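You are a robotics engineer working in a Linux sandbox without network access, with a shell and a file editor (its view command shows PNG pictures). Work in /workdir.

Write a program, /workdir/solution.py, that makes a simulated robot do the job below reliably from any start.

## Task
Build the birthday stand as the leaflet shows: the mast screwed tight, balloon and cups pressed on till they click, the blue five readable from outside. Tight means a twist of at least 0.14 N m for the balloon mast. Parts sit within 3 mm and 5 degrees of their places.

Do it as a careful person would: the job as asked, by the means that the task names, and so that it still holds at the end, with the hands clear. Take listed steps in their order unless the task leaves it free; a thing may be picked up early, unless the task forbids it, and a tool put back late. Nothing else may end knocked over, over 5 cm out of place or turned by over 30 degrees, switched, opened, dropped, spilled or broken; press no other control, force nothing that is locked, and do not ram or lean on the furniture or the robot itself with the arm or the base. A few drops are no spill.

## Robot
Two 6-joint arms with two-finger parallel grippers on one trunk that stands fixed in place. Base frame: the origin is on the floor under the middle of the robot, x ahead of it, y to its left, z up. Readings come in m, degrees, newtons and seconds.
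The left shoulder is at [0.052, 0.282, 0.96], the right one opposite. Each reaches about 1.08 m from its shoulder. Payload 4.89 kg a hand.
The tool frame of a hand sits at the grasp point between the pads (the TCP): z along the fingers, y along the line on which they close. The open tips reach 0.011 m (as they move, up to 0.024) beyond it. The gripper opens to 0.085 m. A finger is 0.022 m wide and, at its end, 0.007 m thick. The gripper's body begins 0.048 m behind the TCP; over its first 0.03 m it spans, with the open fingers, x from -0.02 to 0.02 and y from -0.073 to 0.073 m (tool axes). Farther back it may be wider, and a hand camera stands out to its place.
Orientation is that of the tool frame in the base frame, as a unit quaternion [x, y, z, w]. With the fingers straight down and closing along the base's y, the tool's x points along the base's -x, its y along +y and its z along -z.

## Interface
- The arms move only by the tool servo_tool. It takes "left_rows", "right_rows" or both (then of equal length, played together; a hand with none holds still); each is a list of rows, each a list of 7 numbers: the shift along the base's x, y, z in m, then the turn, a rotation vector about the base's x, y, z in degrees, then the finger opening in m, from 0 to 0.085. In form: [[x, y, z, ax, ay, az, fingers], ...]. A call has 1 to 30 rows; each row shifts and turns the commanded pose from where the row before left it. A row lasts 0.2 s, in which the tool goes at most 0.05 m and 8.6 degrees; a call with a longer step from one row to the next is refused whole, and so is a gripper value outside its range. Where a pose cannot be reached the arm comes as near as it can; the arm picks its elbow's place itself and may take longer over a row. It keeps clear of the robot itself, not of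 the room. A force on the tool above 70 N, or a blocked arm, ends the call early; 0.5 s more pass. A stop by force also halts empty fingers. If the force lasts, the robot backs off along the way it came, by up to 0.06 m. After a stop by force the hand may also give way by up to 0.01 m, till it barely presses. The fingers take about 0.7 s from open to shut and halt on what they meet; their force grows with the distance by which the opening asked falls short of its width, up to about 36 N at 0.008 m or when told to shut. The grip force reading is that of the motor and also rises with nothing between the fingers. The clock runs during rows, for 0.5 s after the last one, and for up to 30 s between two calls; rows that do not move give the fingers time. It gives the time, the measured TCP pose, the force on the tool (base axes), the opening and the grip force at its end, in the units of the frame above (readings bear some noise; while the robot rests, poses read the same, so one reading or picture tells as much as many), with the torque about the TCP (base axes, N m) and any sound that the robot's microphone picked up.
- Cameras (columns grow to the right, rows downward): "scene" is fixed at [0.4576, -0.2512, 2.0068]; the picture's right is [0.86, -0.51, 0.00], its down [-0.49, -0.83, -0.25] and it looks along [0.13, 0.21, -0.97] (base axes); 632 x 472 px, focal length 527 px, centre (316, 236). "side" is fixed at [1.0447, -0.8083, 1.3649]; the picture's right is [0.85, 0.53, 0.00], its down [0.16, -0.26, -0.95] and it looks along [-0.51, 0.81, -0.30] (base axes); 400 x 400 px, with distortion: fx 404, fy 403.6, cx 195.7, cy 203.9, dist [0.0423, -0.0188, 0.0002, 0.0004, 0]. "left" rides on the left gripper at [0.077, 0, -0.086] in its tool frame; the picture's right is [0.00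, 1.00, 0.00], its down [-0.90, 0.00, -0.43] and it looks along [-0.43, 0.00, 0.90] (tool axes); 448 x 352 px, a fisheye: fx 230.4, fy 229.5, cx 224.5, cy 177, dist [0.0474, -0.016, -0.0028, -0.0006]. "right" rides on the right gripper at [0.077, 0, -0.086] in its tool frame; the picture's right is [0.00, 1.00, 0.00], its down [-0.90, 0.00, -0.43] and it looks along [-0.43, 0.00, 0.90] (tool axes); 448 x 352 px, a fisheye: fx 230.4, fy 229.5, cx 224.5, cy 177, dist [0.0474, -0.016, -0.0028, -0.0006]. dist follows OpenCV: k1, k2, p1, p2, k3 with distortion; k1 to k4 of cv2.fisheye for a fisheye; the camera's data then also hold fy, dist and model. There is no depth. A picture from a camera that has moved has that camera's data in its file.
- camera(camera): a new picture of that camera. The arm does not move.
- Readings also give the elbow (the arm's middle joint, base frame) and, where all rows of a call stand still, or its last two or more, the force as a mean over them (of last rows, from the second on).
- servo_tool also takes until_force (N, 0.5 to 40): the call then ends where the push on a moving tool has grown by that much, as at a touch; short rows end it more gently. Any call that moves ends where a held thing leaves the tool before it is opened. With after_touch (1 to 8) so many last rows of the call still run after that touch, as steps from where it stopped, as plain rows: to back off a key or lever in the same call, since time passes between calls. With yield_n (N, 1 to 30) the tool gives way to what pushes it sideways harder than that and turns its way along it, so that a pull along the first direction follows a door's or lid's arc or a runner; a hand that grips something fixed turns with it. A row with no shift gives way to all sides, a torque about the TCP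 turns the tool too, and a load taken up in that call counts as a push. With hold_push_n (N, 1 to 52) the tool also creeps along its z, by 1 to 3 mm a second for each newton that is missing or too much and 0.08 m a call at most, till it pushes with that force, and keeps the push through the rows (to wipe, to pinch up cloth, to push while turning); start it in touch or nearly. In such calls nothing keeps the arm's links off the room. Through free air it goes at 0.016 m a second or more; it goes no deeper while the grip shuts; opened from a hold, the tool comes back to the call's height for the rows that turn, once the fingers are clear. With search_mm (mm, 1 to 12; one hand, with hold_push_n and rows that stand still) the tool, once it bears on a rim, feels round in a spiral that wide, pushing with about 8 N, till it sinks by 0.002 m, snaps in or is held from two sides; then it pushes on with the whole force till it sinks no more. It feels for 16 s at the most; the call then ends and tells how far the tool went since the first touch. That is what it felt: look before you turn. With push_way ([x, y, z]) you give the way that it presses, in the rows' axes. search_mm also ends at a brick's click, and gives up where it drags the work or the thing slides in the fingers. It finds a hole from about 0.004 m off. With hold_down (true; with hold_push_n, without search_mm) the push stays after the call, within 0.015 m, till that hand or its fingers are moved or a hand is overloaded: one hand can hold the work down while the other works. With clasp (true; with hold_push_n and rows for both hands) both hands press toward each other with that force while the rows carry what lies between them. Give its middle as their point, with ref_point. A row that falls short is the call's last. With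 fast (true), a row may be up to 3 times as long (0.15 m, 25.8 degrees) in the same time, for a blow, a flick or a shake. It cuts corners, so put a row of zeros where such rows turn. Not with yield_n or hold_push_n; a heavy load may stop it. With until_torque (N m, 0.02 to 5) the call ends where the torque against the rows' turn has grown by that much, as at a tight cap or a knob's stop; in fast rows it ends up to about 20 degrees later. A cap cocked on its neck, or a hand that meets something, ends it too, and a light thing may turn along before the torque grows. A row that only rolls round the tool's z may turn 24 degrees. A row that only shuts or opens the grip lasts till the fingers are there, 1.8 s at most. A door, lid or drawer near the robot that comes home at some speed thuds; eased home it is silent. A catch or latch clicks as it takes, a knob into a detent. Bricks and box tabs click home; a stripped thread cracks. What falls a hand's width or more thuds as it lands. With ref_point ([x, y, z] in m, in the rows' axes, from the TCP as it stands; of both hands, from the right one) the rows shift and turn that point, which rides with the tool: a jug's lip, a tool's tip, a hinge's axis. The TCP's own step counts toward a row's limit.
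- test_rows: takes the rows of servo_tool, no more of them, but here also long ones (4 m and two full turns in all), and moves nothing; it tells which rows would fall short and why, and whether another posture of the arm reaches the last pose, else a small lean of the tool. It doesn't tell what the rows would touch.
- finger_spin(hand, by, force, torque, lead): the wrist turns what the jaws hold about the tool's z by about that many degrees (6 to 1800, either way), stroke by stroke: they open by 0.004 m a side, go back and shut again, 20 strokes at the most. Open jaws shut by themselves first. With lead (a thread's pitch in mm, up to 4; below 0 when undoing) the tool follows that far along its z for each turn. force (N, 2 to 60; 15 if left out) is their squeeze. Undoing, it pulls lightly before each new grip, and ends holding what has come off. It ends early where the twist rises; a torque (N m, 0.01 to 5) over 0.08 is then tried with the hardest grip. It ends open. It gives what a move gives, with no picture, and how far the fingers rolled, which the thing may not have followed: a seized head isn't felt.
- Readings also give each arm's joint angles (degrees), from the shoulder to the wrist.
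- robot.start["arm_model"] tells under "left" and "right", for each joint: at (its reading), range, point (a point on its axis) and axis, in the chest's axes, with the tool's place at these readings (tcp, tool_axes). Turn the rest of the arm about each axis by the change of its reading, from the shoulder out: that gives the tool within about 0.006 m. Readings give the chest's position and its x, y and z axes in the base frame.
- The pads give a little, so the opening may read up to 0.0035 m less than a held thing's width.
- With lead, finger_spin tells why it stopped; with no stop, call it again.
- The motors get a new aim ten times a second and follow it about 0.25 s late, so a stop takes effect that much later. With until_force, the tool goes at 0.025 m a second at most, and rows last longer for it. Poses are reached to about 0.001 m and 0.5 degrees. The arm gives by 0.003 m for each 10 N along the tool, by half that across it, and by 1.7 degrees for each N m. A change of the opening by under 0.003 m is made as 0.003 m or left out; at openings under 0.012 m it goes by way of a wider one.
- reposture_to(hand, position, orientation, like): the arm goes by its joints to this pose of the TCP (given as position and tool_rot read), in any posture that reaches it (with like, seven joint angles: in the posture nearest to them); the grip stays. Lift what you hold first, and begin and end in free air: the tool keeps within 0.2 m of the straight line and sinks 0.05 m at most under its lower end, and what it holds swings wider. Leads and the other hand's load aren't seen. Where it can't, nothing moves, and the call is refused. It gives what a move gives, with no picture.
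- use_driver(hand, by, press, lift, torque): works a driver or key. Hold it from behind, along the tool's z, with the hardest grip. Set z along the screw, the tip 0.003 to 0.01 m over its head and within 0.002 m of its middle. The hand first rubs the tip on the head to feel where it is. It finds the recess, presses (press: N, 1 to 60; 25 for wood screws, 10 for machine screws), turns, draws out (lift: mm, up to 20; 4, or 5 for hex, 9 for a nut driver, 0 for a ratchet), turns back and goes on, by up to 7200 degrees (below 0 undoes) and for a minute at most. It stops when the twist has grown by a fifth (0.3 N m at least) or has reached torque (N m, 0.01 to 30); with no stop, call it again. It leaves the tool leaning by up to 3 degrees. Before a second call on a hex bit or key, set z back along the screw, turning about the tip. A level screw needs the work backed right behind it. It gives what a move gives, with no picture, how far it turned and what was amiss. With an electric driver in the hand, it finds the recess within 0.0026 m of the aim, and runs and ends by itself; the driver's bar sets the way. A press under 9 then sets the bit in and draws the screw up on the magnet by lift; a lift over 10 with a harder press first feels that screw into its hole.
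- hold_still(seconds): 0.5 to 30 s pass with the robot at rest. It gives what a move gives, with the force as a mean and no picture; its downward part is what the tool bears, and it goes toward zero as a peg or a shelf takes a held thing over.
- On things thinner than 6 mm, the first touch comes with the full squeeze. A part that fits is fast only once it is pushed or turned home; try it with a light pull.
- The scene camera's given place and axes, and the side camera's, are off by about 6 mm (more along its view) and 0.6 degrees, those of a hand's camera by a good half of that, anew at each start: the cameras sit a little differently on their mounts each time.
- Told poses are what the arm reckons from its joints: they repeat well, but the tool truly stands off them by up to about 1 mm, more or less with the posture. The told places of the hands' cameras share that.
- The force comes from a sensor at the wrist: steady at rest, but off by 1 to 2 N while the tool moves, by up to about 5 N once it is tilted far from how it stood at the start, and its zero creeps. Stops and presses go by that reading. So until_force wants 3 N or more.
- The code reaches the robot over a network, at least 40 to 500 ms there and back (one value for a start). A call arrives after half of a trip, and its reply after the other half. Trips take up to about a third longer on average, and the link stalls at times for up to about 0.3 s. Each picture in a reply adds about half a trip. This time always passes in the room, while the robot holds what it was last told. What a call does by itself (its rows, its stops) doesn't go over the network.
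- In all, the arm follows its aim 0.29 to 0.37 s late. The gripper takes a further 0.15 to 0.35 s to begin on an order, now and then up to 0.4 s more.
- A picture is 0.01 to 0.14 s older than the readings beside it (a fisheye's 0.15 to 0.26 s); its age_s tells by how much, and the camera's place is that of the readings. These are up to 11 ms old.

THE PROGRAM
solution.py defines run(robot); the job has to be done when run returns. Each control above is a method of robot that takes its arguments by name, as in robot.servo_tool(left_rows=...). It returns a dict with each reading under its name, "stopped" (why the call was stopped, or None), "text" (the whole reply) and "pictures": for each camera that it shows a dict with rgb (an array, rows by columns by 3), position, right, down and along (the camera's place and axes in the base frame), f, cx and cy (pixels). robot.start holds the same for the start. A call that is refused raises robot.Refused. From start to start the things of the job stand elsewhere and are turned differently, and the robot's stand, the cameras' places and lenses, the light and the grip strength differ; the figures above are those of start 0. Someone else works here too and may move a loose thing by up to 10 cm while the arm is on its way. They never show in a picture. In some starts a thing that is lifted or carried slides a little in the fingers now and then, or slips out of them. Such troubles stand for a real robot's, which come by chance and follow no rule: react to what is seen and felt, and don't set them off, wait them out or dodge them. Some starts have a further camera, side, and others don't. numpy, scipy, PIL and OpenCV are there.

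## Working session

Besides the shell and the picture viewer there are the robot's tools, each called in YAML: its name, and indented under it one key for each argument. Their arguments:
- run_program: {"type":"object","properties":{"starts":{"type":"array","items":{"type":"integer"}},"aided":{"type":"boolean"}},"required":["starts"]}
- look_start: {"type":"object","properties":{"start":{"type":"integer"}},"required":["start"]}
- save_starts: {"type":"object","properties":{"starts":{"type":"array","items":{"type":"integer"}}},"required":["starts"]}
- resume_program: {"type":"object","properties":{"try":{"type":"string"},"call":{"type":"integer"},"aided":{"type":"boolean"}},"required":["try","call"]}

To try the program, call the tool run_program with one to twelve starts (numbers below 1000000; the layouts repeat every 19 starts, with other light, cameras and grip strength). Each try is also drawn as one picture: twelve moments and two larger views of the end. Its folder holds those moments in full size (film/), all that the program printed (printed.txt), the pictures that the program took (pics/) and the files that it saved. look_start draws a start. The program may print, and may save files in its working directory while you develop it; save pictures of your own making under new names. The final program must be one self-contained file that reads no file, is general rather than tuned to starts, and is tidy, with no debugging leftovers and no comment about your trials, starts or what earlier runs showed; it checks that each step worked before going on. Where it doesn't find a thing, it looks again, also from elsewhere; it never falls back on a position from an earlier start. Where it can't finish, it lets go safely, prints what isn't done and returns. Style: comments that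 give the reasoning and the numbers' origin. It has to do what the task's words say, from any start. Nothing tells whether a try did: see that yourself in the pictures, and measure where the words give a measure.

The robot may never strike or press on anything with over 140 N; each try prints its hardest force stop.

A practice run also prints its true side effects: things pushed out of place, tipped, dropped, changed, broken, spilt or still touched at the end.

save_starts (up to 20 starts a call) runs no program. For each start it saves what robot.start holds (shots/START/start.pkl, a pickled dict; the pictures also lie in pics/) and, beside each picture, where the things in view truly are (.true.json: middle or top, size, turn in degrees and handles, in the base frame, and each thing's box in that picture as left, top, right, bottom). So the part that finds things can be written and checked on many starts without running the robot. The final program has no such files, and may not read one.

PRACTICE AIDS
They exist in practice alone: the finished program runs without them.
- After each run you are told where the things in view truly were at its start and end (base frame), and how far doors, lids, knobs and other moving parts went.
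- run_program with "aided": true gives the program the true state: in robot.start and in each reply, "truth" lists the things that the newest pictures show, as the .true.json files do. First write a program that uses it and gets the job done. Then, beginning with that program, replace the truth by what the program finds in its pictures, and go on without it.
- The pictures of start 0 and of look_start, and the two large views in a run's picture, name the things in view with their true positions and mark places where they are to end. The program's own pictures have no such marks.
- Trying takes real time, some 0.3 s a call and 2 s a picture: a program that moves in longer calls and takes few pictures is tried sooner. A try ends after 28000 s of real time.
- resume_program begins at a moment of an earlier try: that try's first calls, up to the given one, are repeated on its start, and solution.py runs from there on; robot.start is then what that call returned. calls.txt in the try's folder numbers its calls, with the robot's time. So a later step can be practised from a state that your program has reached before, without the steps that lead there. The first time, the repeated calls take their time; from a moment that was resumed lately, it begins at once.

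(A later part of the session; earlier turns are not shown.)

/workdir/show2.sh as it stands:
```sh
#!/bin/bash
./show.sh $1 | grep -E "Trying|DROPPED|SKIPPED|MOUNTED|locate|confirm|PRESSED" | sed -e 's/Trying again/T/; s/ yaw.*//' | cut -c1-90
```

```bash
cd /workdir && cat src/g_arms.py src/h_plan.py
```

```text
# ---------------------------------------------------------------------------------------------
# Moving the arms
# ---------------------------------------------------------------------------------------------

# Swung outward and high, the arms hide nothing on the table from the scene camera.
PARKED = np.array([-30.0, -15, 75, 60, 90, 0])
# How far a point of the arm or hand moves at most for a turn of each joint, m per radian.
LEVERS = np.array([0.9, 0.9, 0.6, 0.35, 0.25, 0.11])
TRANSIT_GAP = 14 * MM                       # room kept on a long move, where the arm lags and cuts corners
TRANSIT_HEIGHT = 70 * MM                    # clears loose parts even where someone has moved them
CARRYING_HEIGHT = 42 * MM                   # a load only clears the cups, so that it has not far to fall


def stride(a, b):
    return np.radians(np.abs(a - b)) @ LEVERS


def between(a, b, count):
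    """Poses evenly along the straight way from a to b, both included."""
    share = np.linspace(0, 1, count)[:, None]
    spin = Rotation.from_matrix(b[:3, :3] @ a[:3, :3].T).as_rotvec()
    return pose(origin(a) + share * (origin(b) - origin(a)), Rotation.from_rotvec(share * spin).as_matrix() @ a[:3, :3])


def steps_through(poses):
    """The shifts and rotation vectors that lead from each pose to the next."""
    spins = Rotation.from_matrix((poses[1:] @ inverse(poses[:-1]))[:, :3, :3]).as_rotvec(degrees=True)
    return np.c_[np.diff(origin(poses), axis=0), spins]


def leg(hand, a, b, count):
    """Postures from a to b in even joint steps, bent so that the TCP goes straight if the arm can follow that."""
    def straightened(count):
        tools = arm_at(hand, np.linspace(a, b, count))[0]
        return joints_for(hand, pose(np.linspace(*origin(tools[[0, -1]]), count), tools[:, :3, :3]))

    q, slack = straightened(24)
    if slack[1:-1].min() > 0 and np.abs(np.diff([a, *q, b], axis=0)).max() < 20:
        return straightened(count)[0]
    return np.linspace(a, b, count)


def arm_blocks(hand, q, opening):
    tool, rods = arm_at(hand, q)
    return [rod(*r) for r in rods] + [block.at(tool) for block in gripper_blocks(opening)]


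class Shape:
    """One arm as padded points, with its fingers at each of the openings and perhaps a load."""

    def __init__(self, hand, openings, load=None):
        self.hand, self.loaded = hand, load is not None
        points, pads = zip(*(gripper_points(round(opening, 3)) for opening in openings))
        if load is not None:
            points, pads = (*points, carry(load.pose, load.kind.skin)), (*pads, np.zeros(len(load.kind.skin)))
        self.points, unique = np.unique(np.concatenate(points), axis=0, return_index=True)
        self.pads = np.concatenate(pads)[unique]

    def at(self, q):
        tool, rods = arm_at(self.hand, q)
        share = np.linspace(0, 1, 8)[:, None]
        links = [a[..., None, :] + share * (b - a)[..., None, :] for a, b, _ in rods]
        return (np.concatenate([carry(tool, self.points)] + links, -2),
                np.r_[self.pads, np.repeat([radius for _, _, radius in rods], len(share))])


def leg_is_clear(shape, a, b, blocks, table, first, last):
    """Whether a leg keeps its distance from things and, with a load, stays over the table."""
    q = leg(shape.hand, a, b, int(stride(a, b) / 0.022) + 2)
    points, pads = shape.at(q)
    hand = points[:, :len(shape.points)]
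    gone = np.r_[0, np.cumsum(length(np.diff(hand, axis=0)).mean(1))]
    demands = [(hand[..., 2].min(1) - table.level, CARRYING_HEIGHT if shape.loaded else TRANSIT_HEIGHT, 0.5),
               ((points[..., 2] - pads).min(1) - table.level, TRANSIT_GAP, 0.1),
               (gaps(points, pads, blocks), TRANSIT_GAP, 0.1)]
    if shape.loaded:
        demands.append((table.inland(origin(arm_at(shape.hand, q)[0])), -0.03, 0.0))
    for room, wanted, slope in demands:
        # An end of the route may lie closer to things than a long move should; the demand grows from there.
        need = np.full(len(q), wanted)
        if first:
            need = np.minimum(need, room[0] - 1.5 * MM + slope * np.maximum(gone - 0.02, 0))
        if last:
            need = np.minimum(need, room[-1] - 1.5 * MM + slope * np.maximum(gone[-1] - gone - 0.02, 0))
        if (room < need).any():
            return False
    return True


def waypoints(hand, start, goal):
    """Postures that a route may pass: over and behind its ends, and scattered about the direct way."""
    random, stops, tools = np.random.default_rng(0), [PARKED], []
    for end, other in ((start, goal), (goal, start)):
        tool = arm_at(hand, end)[0]
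        ways = [UP * h for h in (0.015, 0.03, 0.06, 0.1, 0.15, 0.22)] + [-z_axis(tool) * h for h in (0.04, 0.09)]
        tools += list(pose(ways) @ tool)
        raised = [end - lift * np.array([0, 1, 0, 1, 0, 0]) for lift in (10, 20, 30)]
        stops += raised + [np.r_[r[:3], other[3:]] for r in raised]
    direct = leg(hand, start, goal, 60)
    tools += list(pose(random.uniform([-0.1, -0.1, 0], [0.1, 0.1, 0.08], (60, 3))) @ arm_at(hand, direct)[0])
    q, slack = joints_for(hand, np.array(tools))
    scatter = random.normal(size=(60, 6)) * [20, 10, 15, 20, 20, 40] - [0, 15, 0, 15, 0, 0]
    return list(np.clip([*stops, *q[slack > 0], *(direct + scatter)], JOINT_LOW, JOINT_HIGH))


def find_route(shape, start, goal, blocks, table):
    """Joint postures to pass on the way to the goal: the shortest chain of clear legs, and with a load a low one."""
    nodes = [start, goal] + waypoints(shape.hand, start, goal)
    heights = origin(arm_at(shape.hand, np.array(nodes))[0])[:, 2]
    tolls = 0.1 + 6 * shape.loaded * np.maximum(heights - heights[:2].max(), 0)    # a stop costs as long as 0.1 m
    queue, reached = [(0.0, 0.0, [0])], set()
    while queue:
        _, cost, path = heapq.heappop(queue)
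        here = nodes[path[-1]]
        if path[-1] in reached or (len(path) > 1 and not leg_is_clear(shape, nodes[path[-2]], here, blocks, table,
                                                                      len(path) == 2, here is goal)):
            continue
        if here is goal:
            return [nodes[i] for i in path[1:]]
        reached.add(path[-1])
        for i in set(range(len(nodes))) - reached:
            further = cost + stride(here, nodes[i]) + tolls[i]
            heapq.heappush(queue, (further + stride(nodes[i], goal), further, path + [i]))
    return None


class Arms:
    """The robot's controls in terms of poses, with what each hand was last told and holds."""

    def __init__(self, robot):
        self.robot = robot
        self.reading = robot.start
        self.order = {hand: min(self.width(hand), WIDE_OPEN) for hand in HANDS}
        self.load = dict.fromkeys(HANDS)
        self.heard = []
        self.unloaded = 0.0

    def tool(self, hand):
        return pose(self.reading[hand + '_position'], Rotation.from_quat(self.reading[hand + '_tool_rot']).as_matrix())

    def joints(self, hand):
        q = joints_for(hand, self.tool(hand))[0]
        q[5] += 360 * round((self.reading[hand + '_joint angles'][-1] - q[5]) / 360)    # the wrist may be wound further
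        return q

    def width(self, hand):
        return self.reading[hand + '_gripper_width']

    def force(self, hand):
        return np.array(self.reading[hand + '_force'])

    def bearing(self, hand):
        """The upward force on a hand once it has come to rest."""
        self.rest(hand, 3)
        return self.force(hand)[2]

    def blocks(self, hand):
        return arm_blocks(hand, self.joints(hand), self.width(hand))

    def call(self, control, **arguments):
        try:
            self.reading = getattr(self.robot, control)(**arguments)
        except self.robot.Refused as refusal:
            raise Setback(f'{control} was refused: {refusal}') from refusal
        self.heard.append(str(self.reading.get('heard')))
        return self.reading

    def clicked(self):
        return any(word in sound for sound in self.heard for word in ('snap', 'click'))

    def play(self, hand, steps, **options):
        """Runs rows (shift and rotation vector); tells whether they ran to their end."""
        rows = [[*map(float, step), float(self.order[hand])] for step in steps]
        for first in range(0, len(rows), 30):
            if self.call('servo_tool', **{hand + '_rows': rows[first:first + 30]}, **options)['stopped']:
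                return False
        return True

    def rest(self, hand, rows=2, **options):
        return self.play(hand, np.zeros((rows, 6)), **options)

    def set_fingers(self, hand, opening):
        self.order[hand] = opening
        self.rest(hand, 1)

    def follow(self, hand, path, pace, **options):
        """Follows path(count), a list of poses, with as few rows as the pace (m a row) allows."""
        count = 2
        while True:
            rows = steps_through(path(count))
            excess = max(length(rows[:, :3]).max() / pace, length(rows[:, 3:]).max() / 8.3)    # a row may turn 8.6 degrees
            if excess <= 1:
                return self.play(hand, rows, **options)
            count = max(count + 1, int((count - 1) * min(excess, 4)) + 1)

    def line(self, hand, goal, pace=0.02, **options):
        here = self.tool(hand)
        return self.follow(hand, lambda count: between(here, goal, count), pace, **options)

    def shift(self, hand, way, pace=0.02, **options):
        return self.line(hand, pose(way) @ self.tool(hand), pace, **options)

    def travel(self, hand, goal, table):
        """Moves to the joint posture `goal`, round what is on the table and round the other arm."""
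        start = self.joints(hand)
        if stride(start, goal) > 2 * MM:
            shape = Shape(hand, [self.width(hand)], self.load[hand])
            blocks = table.boards() + table.obstacles() if table.leaflet else []
            route = find_route(shape, start, goal, blocks + self.blocks(OTHER[hand]), table)
            if route is None:
                raise Setback(f'no clear way for the {hand} arm')
            pace = 0.025 if shape.loaded else 0.045         # a part that slips out at speed skids a long way
            for stop in route:
                here = self.joints(hand)
                if not self.follow(hand, lambda count: arm_at(hand, leg(hand, here, stop, count))[0], pace):
                    raise Setback(f'the {hand} arm was stopped on its way: {self.reading["stopped"]}')


# ---------------------------------------------------------------------------------------------
# Choosing grips, hand-overs and viewpoints. Costs are on one scale, where 1 is a mild drawback.
# ---------------------------------------------------------------------------------------------

BACK_OFF = 55 * MM                          # the straight way into and out of a grip
LIFT = 30 * MM                              # takes any part out of its hole in a rack
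SHOVE = 35 * MM                             # makes room beside a part for an open finger and its links
HOVER = 32 * MM                             # this far over its seat, a held part leaves the seat in view
MARGINS = {20 * MM: 0.0, 10 * MM: 0.7}      # by how much the open fingers exceed the part, and the cost
RELEASE = 10 * MM                           # by how much they open to let go
HAND_OVER_COST = 4.0
SHIFTING_COST = 12.0                        # of taking a part only to lay it where it can be taken properly

COMPASS = turn('z', np.arange(0, 360, 30))
ATTITUDES = np.concatenate([COMPASS] + [(COMPASS[:, None] @ turn('y', lean) @ COMPASS).reshape(-1, 4, 4)
                                        for lean in (20, 40, 60, 80)]) @ DOWN


@dataclass
class Option:
    """A pose for a hand, with what it costs."""
    cost: float
    hand: str
    tool: np.ndarray = None
    opening: float = 0.0
    grip: Grip = None


def cheapest(options):
    return min(options, key=lambda option: option.cost)


def backed(tool, distance):
    return tool @ pose((0, 0, -distance))


def raised(tool, height):
    return pose(height * UP) @ tool


def tilt(tool):
    return angle(z_axis(tool), -UP)


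def hovering(tool, kind):
    """From the tool's pose with a part at home, its pose for a look at both the part and the seat."""
    away = 15 * MM * unit(tool[..., :3, 0] * [1, 1, 0])
    return pose((kind.entry - kind.seat + HOVER) * UP - away) @ tool


def strain(hand, tools):
    """The cost of the postures alone: infinite out of reach, and rising toward the joints' limits."""
    slack = joints_for(hand, tools)[1]
    return np.where(slack > 0, (tilt(tools) / 45) ** 2 + 1.5 * ramp(slack, 20, 0) ** 2, np.inf)


def aversion(tools, table):
    """The cost of going about a thing in nearly the way that has just failed."""
    return sum(2 * ramp(swing(tools, failed), 50, 0) * (length(origin(tools - failed)) < 0.1) for failed in table.shunned)


def crowding(shape, tools, table, wanted=15 * MM):
    """The cost of how near the arm comes to things; infinite if it may touch them."""
    points, pads = shape.at(joints_for(shape.hand, tools)[0])
    beside = gaps(points, pads, table.obstacles(), wanted)
    below = np.minimum(gaps(points, pads, table.boards(), wanted),
                       (points[..., 2] - pads).min(-1) - table.level + table.leeway / 2)
    cost = 4 * ramp(beside, wanted, 0) ** 2 + ramp(below, wanted / 4, 0)
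    return np.where((beside > wanted / 15) & (below > wanted / 30), cost, np.inf)


def best_way(shape, ways, table):
    """Of several ways, each a stack of poses that begins with the grip, the cheapest as an Option."""
    costs = strain(shape.hand, ways).max(-1) + aversion(ways[:, 0], table)
    best = Option(np.inf, shape.hand)
    for index in np.argsort(costs):
        if costs[index] >= best.cost:
            break
        cost = costs[index] + crowding(shape, ways[index], table).max()
        if cost < best.cost:
            best = Option(cost, shape.hand, ways[index, 0])
    return best


def nearest(tools, tool):
    """Of like poses, those within 20 degrees of an earlier choice, if there is one."""
    return tools if tool is None else tools[swing(tools, tool) < max(20, swing(tools, tool).min() + 1)]


def way_to_take(table, part, hand, grip, like=None):
    tools = nearest(part.pose @ part.kind.twins @ grip.approach, like)
    tools = tools[tilt(tools) < 62]
    best = Option(np.inf, hand)
    if not len(tools) or (grip.skew and part.pose[2, 2] > 0.5):
        return best
    ways = np.stack([backed(tools, d) for d in np.linspace(0, BACK_OFF, 4)] + [raised(tools, LIFT)], 1)
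    for margin, penalty in MARGINS.items():
        opening = grip.width + margin + 32 * MM * np.tan(np.radians(abs(grip.skew)))    # a slanting pad is 32 mm long
        if best.cost > penalty + strain(hand, ways).max(-1).min():
            found = best_way(Shape(hand, [grip.width, opening]), ways, table.without(part))
            best = cheapest([best, Option(found.cost + penalty + grip.cost, hand, found.tool, opening, grip)])
    return best


def way_to_place(table, goal, hand, held, width, like=None):
    """How a hand sets a part home, given the part's pose in the tool frame."""
    kind = goal.kind
    tools = nearest(table.stand @ goal.pose @ kind.twins @ inverse(held), like)
    if tilt(tools[0]) > kind.lean + (0 if like is None else 8):     # a measured hold is never quite the planned one
        return Option(np.inf, hand)
    ways = np.stack([tools, backed(tools, BACK_OFF / 2), backed(tools, BACK_OFF),
                     raised(tools, kind.entry - kind.seat + 5 * MM), hovering(tools, kind)], 1)
    return best_way(Shape(hand, [width, width + RELEASE]), ways, table)


def ways_to_place(table, goal, hand):
    """For each grip that serves to place the part, how the hand would do it; the cheapest first."""
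    options = []
    for grip in goal.kind.grips:
        way = way_to_place(table, goal, hand, inverse(grip.tool), grip.width)
        options.append(Option(way.cost + grip.cost, hand, way.tool, grip=grip))
    return sorted((option for option in options if option.cost < np.inf), key=lambda option: option.cost)


def way_to_press(table, goal, hand):
    """How the shut fingertips come down on top of a part at its place; leaning, they touch with an edge."""
    turns = ANY_WAY if goal.kind.round else turn('z', [0, 180])     # the tips' width goes along a figure's top
    tips = np.array([turn('x', lean) @ pose((0, 5.5 * MM * np.sign(lean), 0)) for lean in range(-30, 31, 10)])
    top = table.stand @ goal.pose @ pose(goal.kind.skin[:, 2].max() * UP)
    tools = backed((top @ turns[:, None] @ tips).reshape(-1, 4, 4) @ DOWN, fingertip(0))
    return best_way(Shape(hand, [0]), np.stack([tools, raised(tools, LIFT)], 1), table.without(goal))


def way_to_shove(table, part):
    """How shut fingertips push a part into the open: an Option for where they come down, and their shift."""
    rest, skin, shape = table.without(part), carry(part.pose, part.kind.skin), np.concatenate(part.shape())
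    solids, runs, moves = rest.boards() + rest.obstacles(), np.linspace(0, SHOVE, 7), []
    for ahead in circle(1, 24):
        room = gaps(shape + runs[:, None, None] * ahead + 3 * MM * UP, 0, solids, 0.06)
        free = np.cumprod(room > min(room[0], 0) - 2 * MM).sum() - 1
        if runs[free] > 10 * MM:
            inland = min(table.inland(part.middle + runs[free] * ahead), 0.04)
            moves.append((100 * (runs[free] + room[free] + inland), runs[free], ahead))
    attitudes = (ANY_WAY[:, None, None] @ turn('y', [10, 20, 30, 40])[:, None] @ COMPASS).reshape(-1, 4, 4) @ DOWN
    best, best_shift = Option(np.inf, HANDS[0]), None
    for (gain, run, ahead), aside in itertools.product(sorted(moves, key=lambda move: -move[0]), (0, -12 * MM, 12 * MM)):
        offsets = (skin - part.middle - aside * np.cross(UP, ahead)) * [1, 1, 0]
        behind = -(offsets @ ahead)[length(np.cross(offsets, ahead)) < 12 * MM].min(initial=0)
        tips = part.middle + aside * np.cross(UP, ahead) - (behind + 13 * MM) * ahead
        tips[2], gain = skin[:, 2].min() + 8 * MM, gain - 100 * abs(aside)
        tools, shift = backed(pose(tips) @ attitudes, fingertip(0)), (run + 8 * MM) * ahead
        if -gain < best.cost and gaps(tips[None], 7 * MM, solids) > 0:
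            for fingers in (Shape(hand, [0]) for hand in HANDS):
                able = tools[strain(fingers.hand, pose(shift) @ tools) < np.inf]
                way = best_way(fingers, np.stack([able, raised(able, LIFT)], 1), table)
                if way.cost - gain < best.cost and crowding(fingers, pose(shift) @ way.tool, rest) < np.inf:
                    best, best_shift = Option(way.cost - gain, way.hand, way.tool), shift
    return best, best_shift


def way_to_put_down(table, hand, load, width):
    """How a hand lays its load on the table, at a free spot near the stand."""
    kind, middle = load.kind, origin(table.stand)
    spots = np.concatenate([circle(radius, 24) for radius in (0.16, 0.2, 0.25)]) + middle - STAND_HEIGHT * UP
    room = (gaps(spots[:, None], kind.radius, table.boards() + table.obstacles(), 0.05)
            + np.minimum(table.inland(spots), 0.04) - 0.1 * length(spots - middle))
    rests = [resting(kind, turn('z', a) @ rest, spots[room.argmax()], table.ground).pose
             for rest in kind.rests[:3] for a in range(0, 360, 30)]
    tools = (np.array(rests)[:, None] @ kind.twins @ inverse(load.pose)).reshape(-1, 4, 4)
    tools = raised(tools[tilt(tools) < 62], 3 * MM)
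    return best_way(Shape(hand, [width, width + RELEASE]), np.stack([tools, raised(tools, LIFT), backed(tools, BACK_OFF)], 1), table)


def way_to_pass(table, giver, load, width, grip):
    """Where two hands meet so that the taker gets `grip` on the giver's load: an Option for each, or None."""
    taker, opening = OTHER[giver], grip.width + 16 * MM
    shapes = Shape(giver, [width, width + RELEASE], load), Shape(taker, [grip.width, opening])
    # First the grippers alone: the taker comes in, then the giver opens and draws back.
    relative = load.pose @ load.kind.twins @ grip.tool
    giving = [block.at(pose((0, 0, -d))) for w, d in ((width, 0), (width + RELEASE, 0), (width + RELEASE, 0.02))
              for block in gripper_blocks(w)]
    room = np.min([gaps(carry(backed(relative, d), shapes[1].points), shapes[1].pads, giving, 0.01)
                   for d in (0, 0.02)], axis=0)
    chosen = np.argsort(-room)[:4]
    chosen = chosen[room[chosen] > 2 * MM]
    if not len(chosen):
        return None
    # Then the arms, low and well inland, so that a part that slips out stays on the table.
    spots = origin(table.stand) + np.concatenate([np.r_[[h * UP], circle(0.08, 6, h), circle(0.16, 10, h)]
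                                                  for h in (0.05, 0.1, 0.16, 0.22)])
    risks = 10 * (spots[:, 2] - table.level) + 3 * ramp(table.inland(spots), 0.1, 0)
    risks[gaps(spots[:, None], 0, table.obstacles(), 0.1) < 0.08] = np.inf
    gives = (pose(spots)[:, None] @ ATTITUDES).reshape(-1, 4, 4)
    costs = (strain(giver, gives) + strain(giver, backed(gives, BACK_OFF))) / 2 + np.repeat(risks, len(ATTITUDES))
    gives, costs = gives[costs < np.inf], costs[costs < np.inf]
    takes = gives[:, None] @ relative[chosen]
    costs = (costs[:, None] + np.maximum(strain(taker, takes), strain(taker, backed(takes, BACK_OFF)))
             + 2 * ramp(room[chosen], 0.01, 0))
    for index, twin in zip(*np.unravel_index(np.argsort(costs, axis=None)[:400], costs.shape)):
        give, take = gives[index], takes[index, twin]
        if costs[index, twin] == np.inf:
            break
        if all(crowding(shape, np.array([tool, backed(tool, BACK_OFF)]), table, wanted=0.03).max() < 1
               for shape, tool in zip(shapes, (give, take))) and arms_apart(shapes, (give, take)):
            return (Option(costs[index, twin], giver, give), Option(costs[index, twin], taker, take, opening, grip))
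    return None


def arms_apart(shapes, tools):
    """Whether each arm and hand keeps well off the other arm's links."""
    postures = [joints_for(shape.hand, tool)[0] for shape, tool in zip(shapes, tools)]
    return all(gaps(*shapes[a].at(postures[a]), [rod(*r) for r in arm_at(shapes[b].hand, postures[b])[1]]) > 0.025
               for a, b in ((0, 1), (1, 0)))


def plan_hand_over(table, goal, giver, load, width, placings=None):
    """The cheapest hand-over after which the other hand can place the load: Options for both, or None."""
    for placing in (ways_to_place(table, goal, OTHER[giver]) if placings is None else placings)[:8]:
        meeting = way_to_pass(table, giver, load, width, placing.grip)
        if meeting:
            meeting[0].cost += placing.cost
            return meeting
    return None


def plan_taking(table, part, goal, hands=HANDS):
    """The best way to take a part, counting in what it then costs to get it home."""
    table = table.without(part)
    placings = {hand: ways_to_place(table, goal, hand) for hand in HANDS}
    best = Option(np.inf, hands[0])
    for placing in sorted((p for hand in hands for p in placings[hand]), key=lambda p: p.cost):
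        if placing.cost < best.cost:
            way = way_to_take(table, part, placing.hand, placing.grip)
            way.cost += placing.cost - placing.grip.cost
            best = cheapest([best, way])
    if best.cost > HAND_OVER_COST + 2:
        ways = [way_to_take(table, part, hand, grip) for hand in hands for grip in part.kind.grips]
        for way in sorted(ways, key=lambda way: way.cost):
            if way.cost + HAND_OVER_COST + 2 < best.cost:
                meeting = plan_hand_over(table, goal, way.hand, Part(part.kind, inverse(way.grip.tool)),
                                         way.grip.width, placings[OTHER[way.hand]])
                way.cost += HAND_OVER_COST + (meeting[0].cost / 2 if meeting else SHIFTING_COST)
                best = cheapest([best, way])
    return best


def looking_along(sights):
    """A measure for `viewpoint` that favours any of some directions of sight."""
    return lambda tools, sight: angle(sight[:, None], sights).min(1) / 20


def slanting(headings, dip):
    """Directions of sight, dipping below the level."""
    return (turn('z', headings) @ turn('y', dip))[..., :3, 0]


def viewpoint(table, shape, point, distance, misfit, subject=None):
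    """A tool pose from which the hand's camera has a free view of a point.

    misfit(tools, sights) tells how far each falls short of the kind of view that is wanted.
    """
    attitudes = ATTITUDES[tilt(ATTITUDES) < 65]
    tools, costs = [], []
    for farther, higher in itertools.product((1, 1.25, 1.6), (0, 16)):      # the point may be higher in the picture
        spot = origin(HAND_CAMERA @ turn('x', higher) @ pose((0, 0, farther * distance)))
        tools.append(pose(point) @ attitudes @ pose(-spot))
        costs.append(np.full(len(attitudes), 3 * (farther - 1) + higher / 32))
    tools = np.concatenate(tools)
    eyes = origin(tools @ HAND_CAMERA)
    costs = (np.concatenate(costs) + strain(shape.hand, tools) / 2 + misfit(tools, point - eyes) ** 2
             + aversion(tools, table))
    best, obstacles = Option(np.inf, shape.hand), table.without(subject).obstacles() + table.boards()
    for index in np.argsort(costs):
        if costs[index] >= best.cost:
            break
        cost = costs[index] + 3 * ramp(gaps(np.linspace(point, eyes[index], 16)[2:], 0, obstacles), 0.02, 0.005)
        if cost < best.cost:
            cost += crowding(shape, tools[index], table, wanted=0.04)
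            best = cheapest([best, Option(cost, shape.hand, tools[index])])
    if best.tool is None:
        raise Setback(f'the {shape.hand} camera cannot get a view of {np.round(point, 2)}')
    return best.tool
```

```bash
cd /workdir && cat show.sh; ./show2.sh 031_start71 | head -150
```

```text
#!/bin/bash
# show.sh RUN [from-regex] : compact view of a run's log
grep -v "until_force': 6" runs/$1*/dbg.txt | grep -v " survey " | sed -e "s/'//g; s/hold_push_n/push/; s/until_force/uf/; s/hand: [a-z]*, by: 540, force: 15, //; s/, lead: 1.25//; s/  */ /g" | cut -c1-125
 #37 confirm mast 0.44 err [2.5 3.9 0.2] tilt 97.0/97
 #42 locate 0.76 err [-0.9 0. 0.6] tilt 96.8/97
DROPPED mast at [ 0.7158 -0.0582 1.0779] share 0.31
T: dropped.
 #58 confirm mast 0.47 err [-14.6 9.9 -12.8] tilt 97.0/113
 #63 locate 0.64 err [-1. -0.2 0.2] tilt 113.4/113
 #69 locate 0.65 err [-0.9 -0.3 0.2] tilt 113.5/113
MOUNTED mast felt True
 #118 confirm balloon 0.84 err [-0.9 -2.2 1.4] tilt 79.0/79
 #124 locate 0.76 err [-1.8 -0.6 0.6] tilt 79.1/79
DROPPED balloon at [ 0.8922 -0.0586 1.0661] share 0.05
T: dropped.
 #140 confirm balloon 0.85 err [-0.1 -0.9 1.4] tilt 79.0/79
 #145 locate 0.74 err [-0.1 0.2 0.6] tilt 79.1/79
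MOUNTED balloon felt True
T: the cup is not where it was seen.
 #200 confirm cup 0.82 err [-2. -0.6 0.1] tilt 0.0/0
 #204 locate 0.74 err [-1.7 -0. 0.5] tilt 0.1/0
DROPPED cup at [0.5745 0.0858 1.0836] share 0.61
T: dropped.
 #219 confirm cup 0.81 err [0.5 0.7 0.1] tilt 0.0/0
 #224 locate 0.73 err [0.3 1.2 0.5] tilt 0.1/0
MOUNTED cup felt True
 #269 confirm cup 0.84 err [0.6 1.6 0.1] tilt 0.0/0
 #274 locate 0.74 err [-0. 1.6 0.6] tilt 0.2/0
MOUNTED cup felt True
 #316 confirm cup 0.73 err [-0.8 0.8 0.1] tilt 0.0/0
 #322 locate 0.59 err [-0.5 0.3 0.5] tilt 0.1/0
MOUNTED cup felt True
 #363 confirm cup 0.77 err [ 0.6 1.9 -0.9] tilt 0.0/0
 #369 locate 0.64 err [ 0.4 1.2 -0.4] tilt 0.1/0
DROPPED cup at [0.7833 0.0691 1.0702] share 0.93
T: dropped.
 #389 confirm cup 0.51 err [-0.7 -2.9 1.1] tilt 0.0/62
 #394 locate 0.65 err [ 1. 0.2 -0.8] tilt 60.5/62
 #400 locate 0.63 err [ 0.9 0.3 -0.7] tilt 60.5/62
T: the cup has to be taken anew.
 #420 confirm cup 0.71 err [-0.4 -3.2 1.1] tilt 0.0/62
 #426 locate 0.83 err [-0.4 -0.3 -0. ] tilt 60.3/62
 #432 locate 0.82 err [-0.4 -0.1 0. ] tilt 60.3/62
MOUNTED cup felt True
 #479 confirm cup 0.46 err [-1.7 2. 0.1] tilt 0.0/81
 #485 locate 0.54 err [0.1 1.4 0.8] tilt 83.9/81
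T: the cup had to be pushed into the open.
 #501 confirm cup 0.44 err [-2.8 2.2 1.1] tilt 0.0/62
 #507 locate 0.65 err [-0.4 0.9 0.4] tilt 63.5/62
T: the cup had to be pushed into the open.
 #523 confirm cup 0.46 err [-1.7 4.9 1.1] tilt 0.0/62
 #529 locate 0.63 err [ 0.3 0.9 -0.3] tilt 63.5/62
T: the cup had to be pushed into the open.
 #544 confirm cup 0.57 err [-2.8 5.2 1.1] tilt 0.0/61
 #550 locate 0.62 err [ 0.9 0.8 -0.4] tilt 61.9/61
T: the cup had to be pushed into the open.
 #566 confirm cup 0.50 err [-1.1 2.5 1.1] tilt 0.0/61
 #572 locate 0.53 err [0.2 1.1 0.5] tilt 62.3/61
T: the cup had to be pushed into the open.
 #588 confirm cup 0.71 err [4.6 1.3 1.1] tilt 0.0/62
 #594 locate 0.68 err [3.1 1.7 0.7] tilt 122.2/62
T: the cup had to be pushed into the open.
 #612 confirm cup 0.61 err [-1.3 2.8 1.1] tilt 0.0/62
 #618 locate 0.63 err [-0.2 1.2 0. ] tilt 63.3/62
T: the cup had to be pushed into the open.
 #634 confirm cup 0.57 err [-0.9 2.2 1.1] tilt 0.0/62
 #640 locate 0.65 err [ 1.5 0.5 -1. ] tilt 63.7/62
T: the cup had to be pushed into the open.
 #655 confirm cup 0.63 err [-1.2 2.4 1.1] tilt 0.0/62
 #661 locate 0.65 err [ 1. 0.5 -0.7] tilt 64.3/62
T: the cup had to be pushed into the open.
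SKIPPED cup
 #678 confirm star 0.49 err [-2.4 -1.3 -0.2] tilt 0.0/0
 #683 locate 0.60 err [-0.5 -0.1 -0.4] tilt 0.1/0
DROPPED star at [ 0.6656 -0.0853 1.0889] share 0.38
T: dropped.
 #705 confirm star 0.23 err [-8.1 24.1 32.8] tilt 0.0/127
T: the views of the star disagree.
 #725 confirm star 0.24 err [-8. 23.5 32.8] tilt 0.0/127
T: the views of the star disagree.
 #744 confirm star 0.24 err [-8. 22.1 32.8] tilt 0.0/127
 #753 locate 0.50 err [-0.8 -6. -4.8] tilt 76.9/127
T: the star had to be pushed into the open.
 #768 confirm star 0.65 err [ 12.5 -13. 8.8] tilt 0.0/123
 #774 locate 0.57 err [-0.9 -0. 0.2] tilt 124.2/123
 #780 locate 0.58 err [-0.9 0. 0.2] tilt 124.1/123
MOUNTED star felt True
 #827 confirm heart 0.74 err [ 0. 0.7 -0.7] tilt 0.0/0
 #832 locate 0.60 err [-0.6 0. 0.1] tilt 0.1/0
DROPPED heart at [ 0.6836 -0.1043 1.0791] share 0.33
T: dropped.
 #852 confirm heart 0.78 err [ 6.2 9.3 -13.7] tilt 0.0/0
 #857 locate 0.74 err [-1. -0.6 0.3] tilt 0.3/0
MOUNTED heart felt True
 #893 confirm five 0.88 err [-0.6 0.8 -0.2] tilt 0.0/0
 #898 locate 0.81 err [-0.9 0.2 0.6] tilt 0.4/0
DROPPED five at [0.6308 0.1216 1.1126] share 0.60
T: dropped.
 #916 confirm five 0.53 err [ 15.6 -6.3 -10.2] tilt 90.0/91
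 #920 locate 0.42 err [-3.4 -2.1 6.3] tilt 102.3/91
 #925 locate 0.36 err [-3.3 -1.9 5.8] tilt 101.9/91
T: the grip on the five missed.
 #938 confirm five 0.60 err [ -5.5 -5.4 -10.2] tilt 90.0/91
 #944 locate 0.65 err [ 0.1 1. -0.1] tilt 90.5/91
 #949 locate 0.67 err [ 0. 1. -0.1] tilt 90.4/91
T: the five did not find its seat.
T: no clear way for the left arm.
T: no clear way for the left arm.
T: no clear way for the left arm.
T: no clear way for the left arm.
T: no clear way for the left arm.
T: no clear way for the left arm.
SKIPPED five
T: no clear way for the left arm.
T: no clear way for the left arm.
T: no clear way for the left arm.
T: no clear way for the left arm.
T: no clear way for the left arm.
T: no clear way for the left arm.
T: no clear way for the left arm.
T: no clear way for the left arm.
T: no clear way for the left arm.
T: no clear way for the left arm.
T: no clear way for the left arm.
T: no clear way for the left arm.
T: no clear way for the left arm.
T: no clear way for the left arm.
T: no clear way for the left arm.
T: no clear way for the left arm.
T: no clear way for the left arm.
T: no clear way for the left arm.
```

```bash
cd /workdir && ./show.sh 031_start71 | awk '/DROPPED five/,0' | head -70; ls runs/031_start71 runs/031_start71/film | head -40; cat exp/drop2.py
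```

```text
DROPPED five at [0.6308 0.1216 1.1126] share 0.60
Trying again: dropped.
 #916 confirm five 0.53 err [ 15.6 -6.3 -10.2] tilt 90.0/91 yaw 36/124.0
 #920 locate 0.42 err [-3.4 -2.1 6.3] tilt 102.3/91 yaw 87/124.0
 #925 locate 0.36 err [-3.3 -1.9 5.8] tilt 101.9/91 yaw 90/124.0
Trying again: the grip on the five missed.
 #938 confirm five 0.60 err [ -5.5 -5.4 -10.2] tilt 90.0/91 yaw 39/124.0
 #944 locate 0.65 err [ 0.1 1. -0.1] tilt 90.5/91 yaw 174/124.0
 #949 locate 0.67 err [ 0. 1. -0.1] tilt 90.4/91 yaw 149/124.0
 #962 in left moved [0. 0. 0.] 0.0 err [-0.3 0.5 -0.5] tilt 31.1/31 yaw -60/-60.0
 #982 in right moved [0.4 0.7 0.8] 0.3 err [-0.7 -0.7 -0.1] tilt 0.5/1 yaw 139/139.0
 #982 aimed tilt 40 stand [ 0. -0.8] 0.2
 #985 t2440 r {uf: 4} p[0.7366 0.1145 1.0478] F[0.8, -2.0, -1.3] w0.0122 
 #986 t2441 r {push: 8} p[0.7366 0.1145 1.0478] F[0.6, -2.2, -1.1] w0.0122 
 #987 t2454 r {push: 8, search_mm: 3.5} p[0.7366 0.1145 1.0478] F[0.5, -2.1, -1.4] w0.0122 
Trying again: the five did not find its seat.
Trying again: no clear way for the left arm.
Trying again: no clear way for the left arm.
Trying again: no clear way for the left arm.
Trying again: no clear way for the left arm.
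Trying again: no clear way for the left arm.
Trying again: no clear way for the left arm.
SKIPPED five
Trying again: no clear way for the left arm.
Trying again: no clear way for the left arm.
Trying again: no clear way for the left arm.
Trying again: no clear way for the left arm.
Trying again: no clear way for the left arm.
Trying again: no clear way for the left arm.
Trying again: no clear way for the left arm.
Trying again: no clear way for the left arm.
Trying again: no clear way for the left arm.
Giving up: too many attempts have failed.
Trying again: no clear way for the left arm.
Trying again: no clear way for the left arm.
Trying again: no clear way for the left arm.
Trying again: no clear way for the left arm.
Trying again: no clear way for the left arm.
Trying again: no clear way for the left arm.
Trying again: no clear way for the left arm.
Trying again: no clear way for the left arm.
Trying again: no clear way for the left arm.
Giving up: too many attempts have failed.
Not done: cup, five, candle, candle, candle, candle, candle.
runs/031_start71:
calls.txt
dbg.txt
film
film.png
log.pkl
pics
printed.txt
solution.py

runs/031_start71/film:
00_0s.png
01_99s.png
02_200s.png
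03_509s.png
04_816s.png
05_996s.png
06_1274s.png
07_1516s.png
08_1776s.png
09_2033s.png
10_2176s.png
11_2534s.png

# ---- deliberate drops, for testing the recovery ----
_seen = collections.Counter()
_DROP = dict(mast=[1], balloon=[1], cup=[1, 5], star=[1], heart=[1], five=[1], candle=[1, 5])
def _move(e, hand, tool):
    load = e.arms.load[hand]
    if load and not getattr(e.arms, '_done', False):
        e.arms._done = True
        _seen[load.kind.name] += 1
        if _seen[load.kind.name] in _DROP[load.kind.name]:
            rng = np.random.default_rng(int(abs(e.table.stand[0, 3]) * 1e6) + sum(_seen.values()))
            return _slip_move(e, hand, tool, rng.uniform(0.0, 1.1))
    return _plain_move(e, hand, tool)
Eyes.move = _move
_tk = Builder.take
def _take(b, goal):
    r = _tk(b, goal); b.arms._done = False; return r
Builder.take = _take
ATTEMPTS = 9
def _build(b):
    b.persist(b.get_bearings)
    for goal in list(b.undone):
        try:
            b.persist(b.mount, goal); b.undone.remove(goal)
        except Setback:
            print('SKIPPED', goal.kind.name)
            if goal.kind is MAST: return
            for h in HANDS:
                if b.arms.load[h]: b.persist(b.put_down, h)
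Builder.build = _build
_sw = Eyes.sweep
def _sweep(e, kind, wanted):
    e._n = getattr(e, '_n', collections.Counter())
    if len(e.table.of_kind(kind)) < wanted[kind]:
        e._n[kind] += 1
        if e._n[kind] > 4: return
    _sw(e, kind, wanted)
Eyes.sweep = _sweep
```

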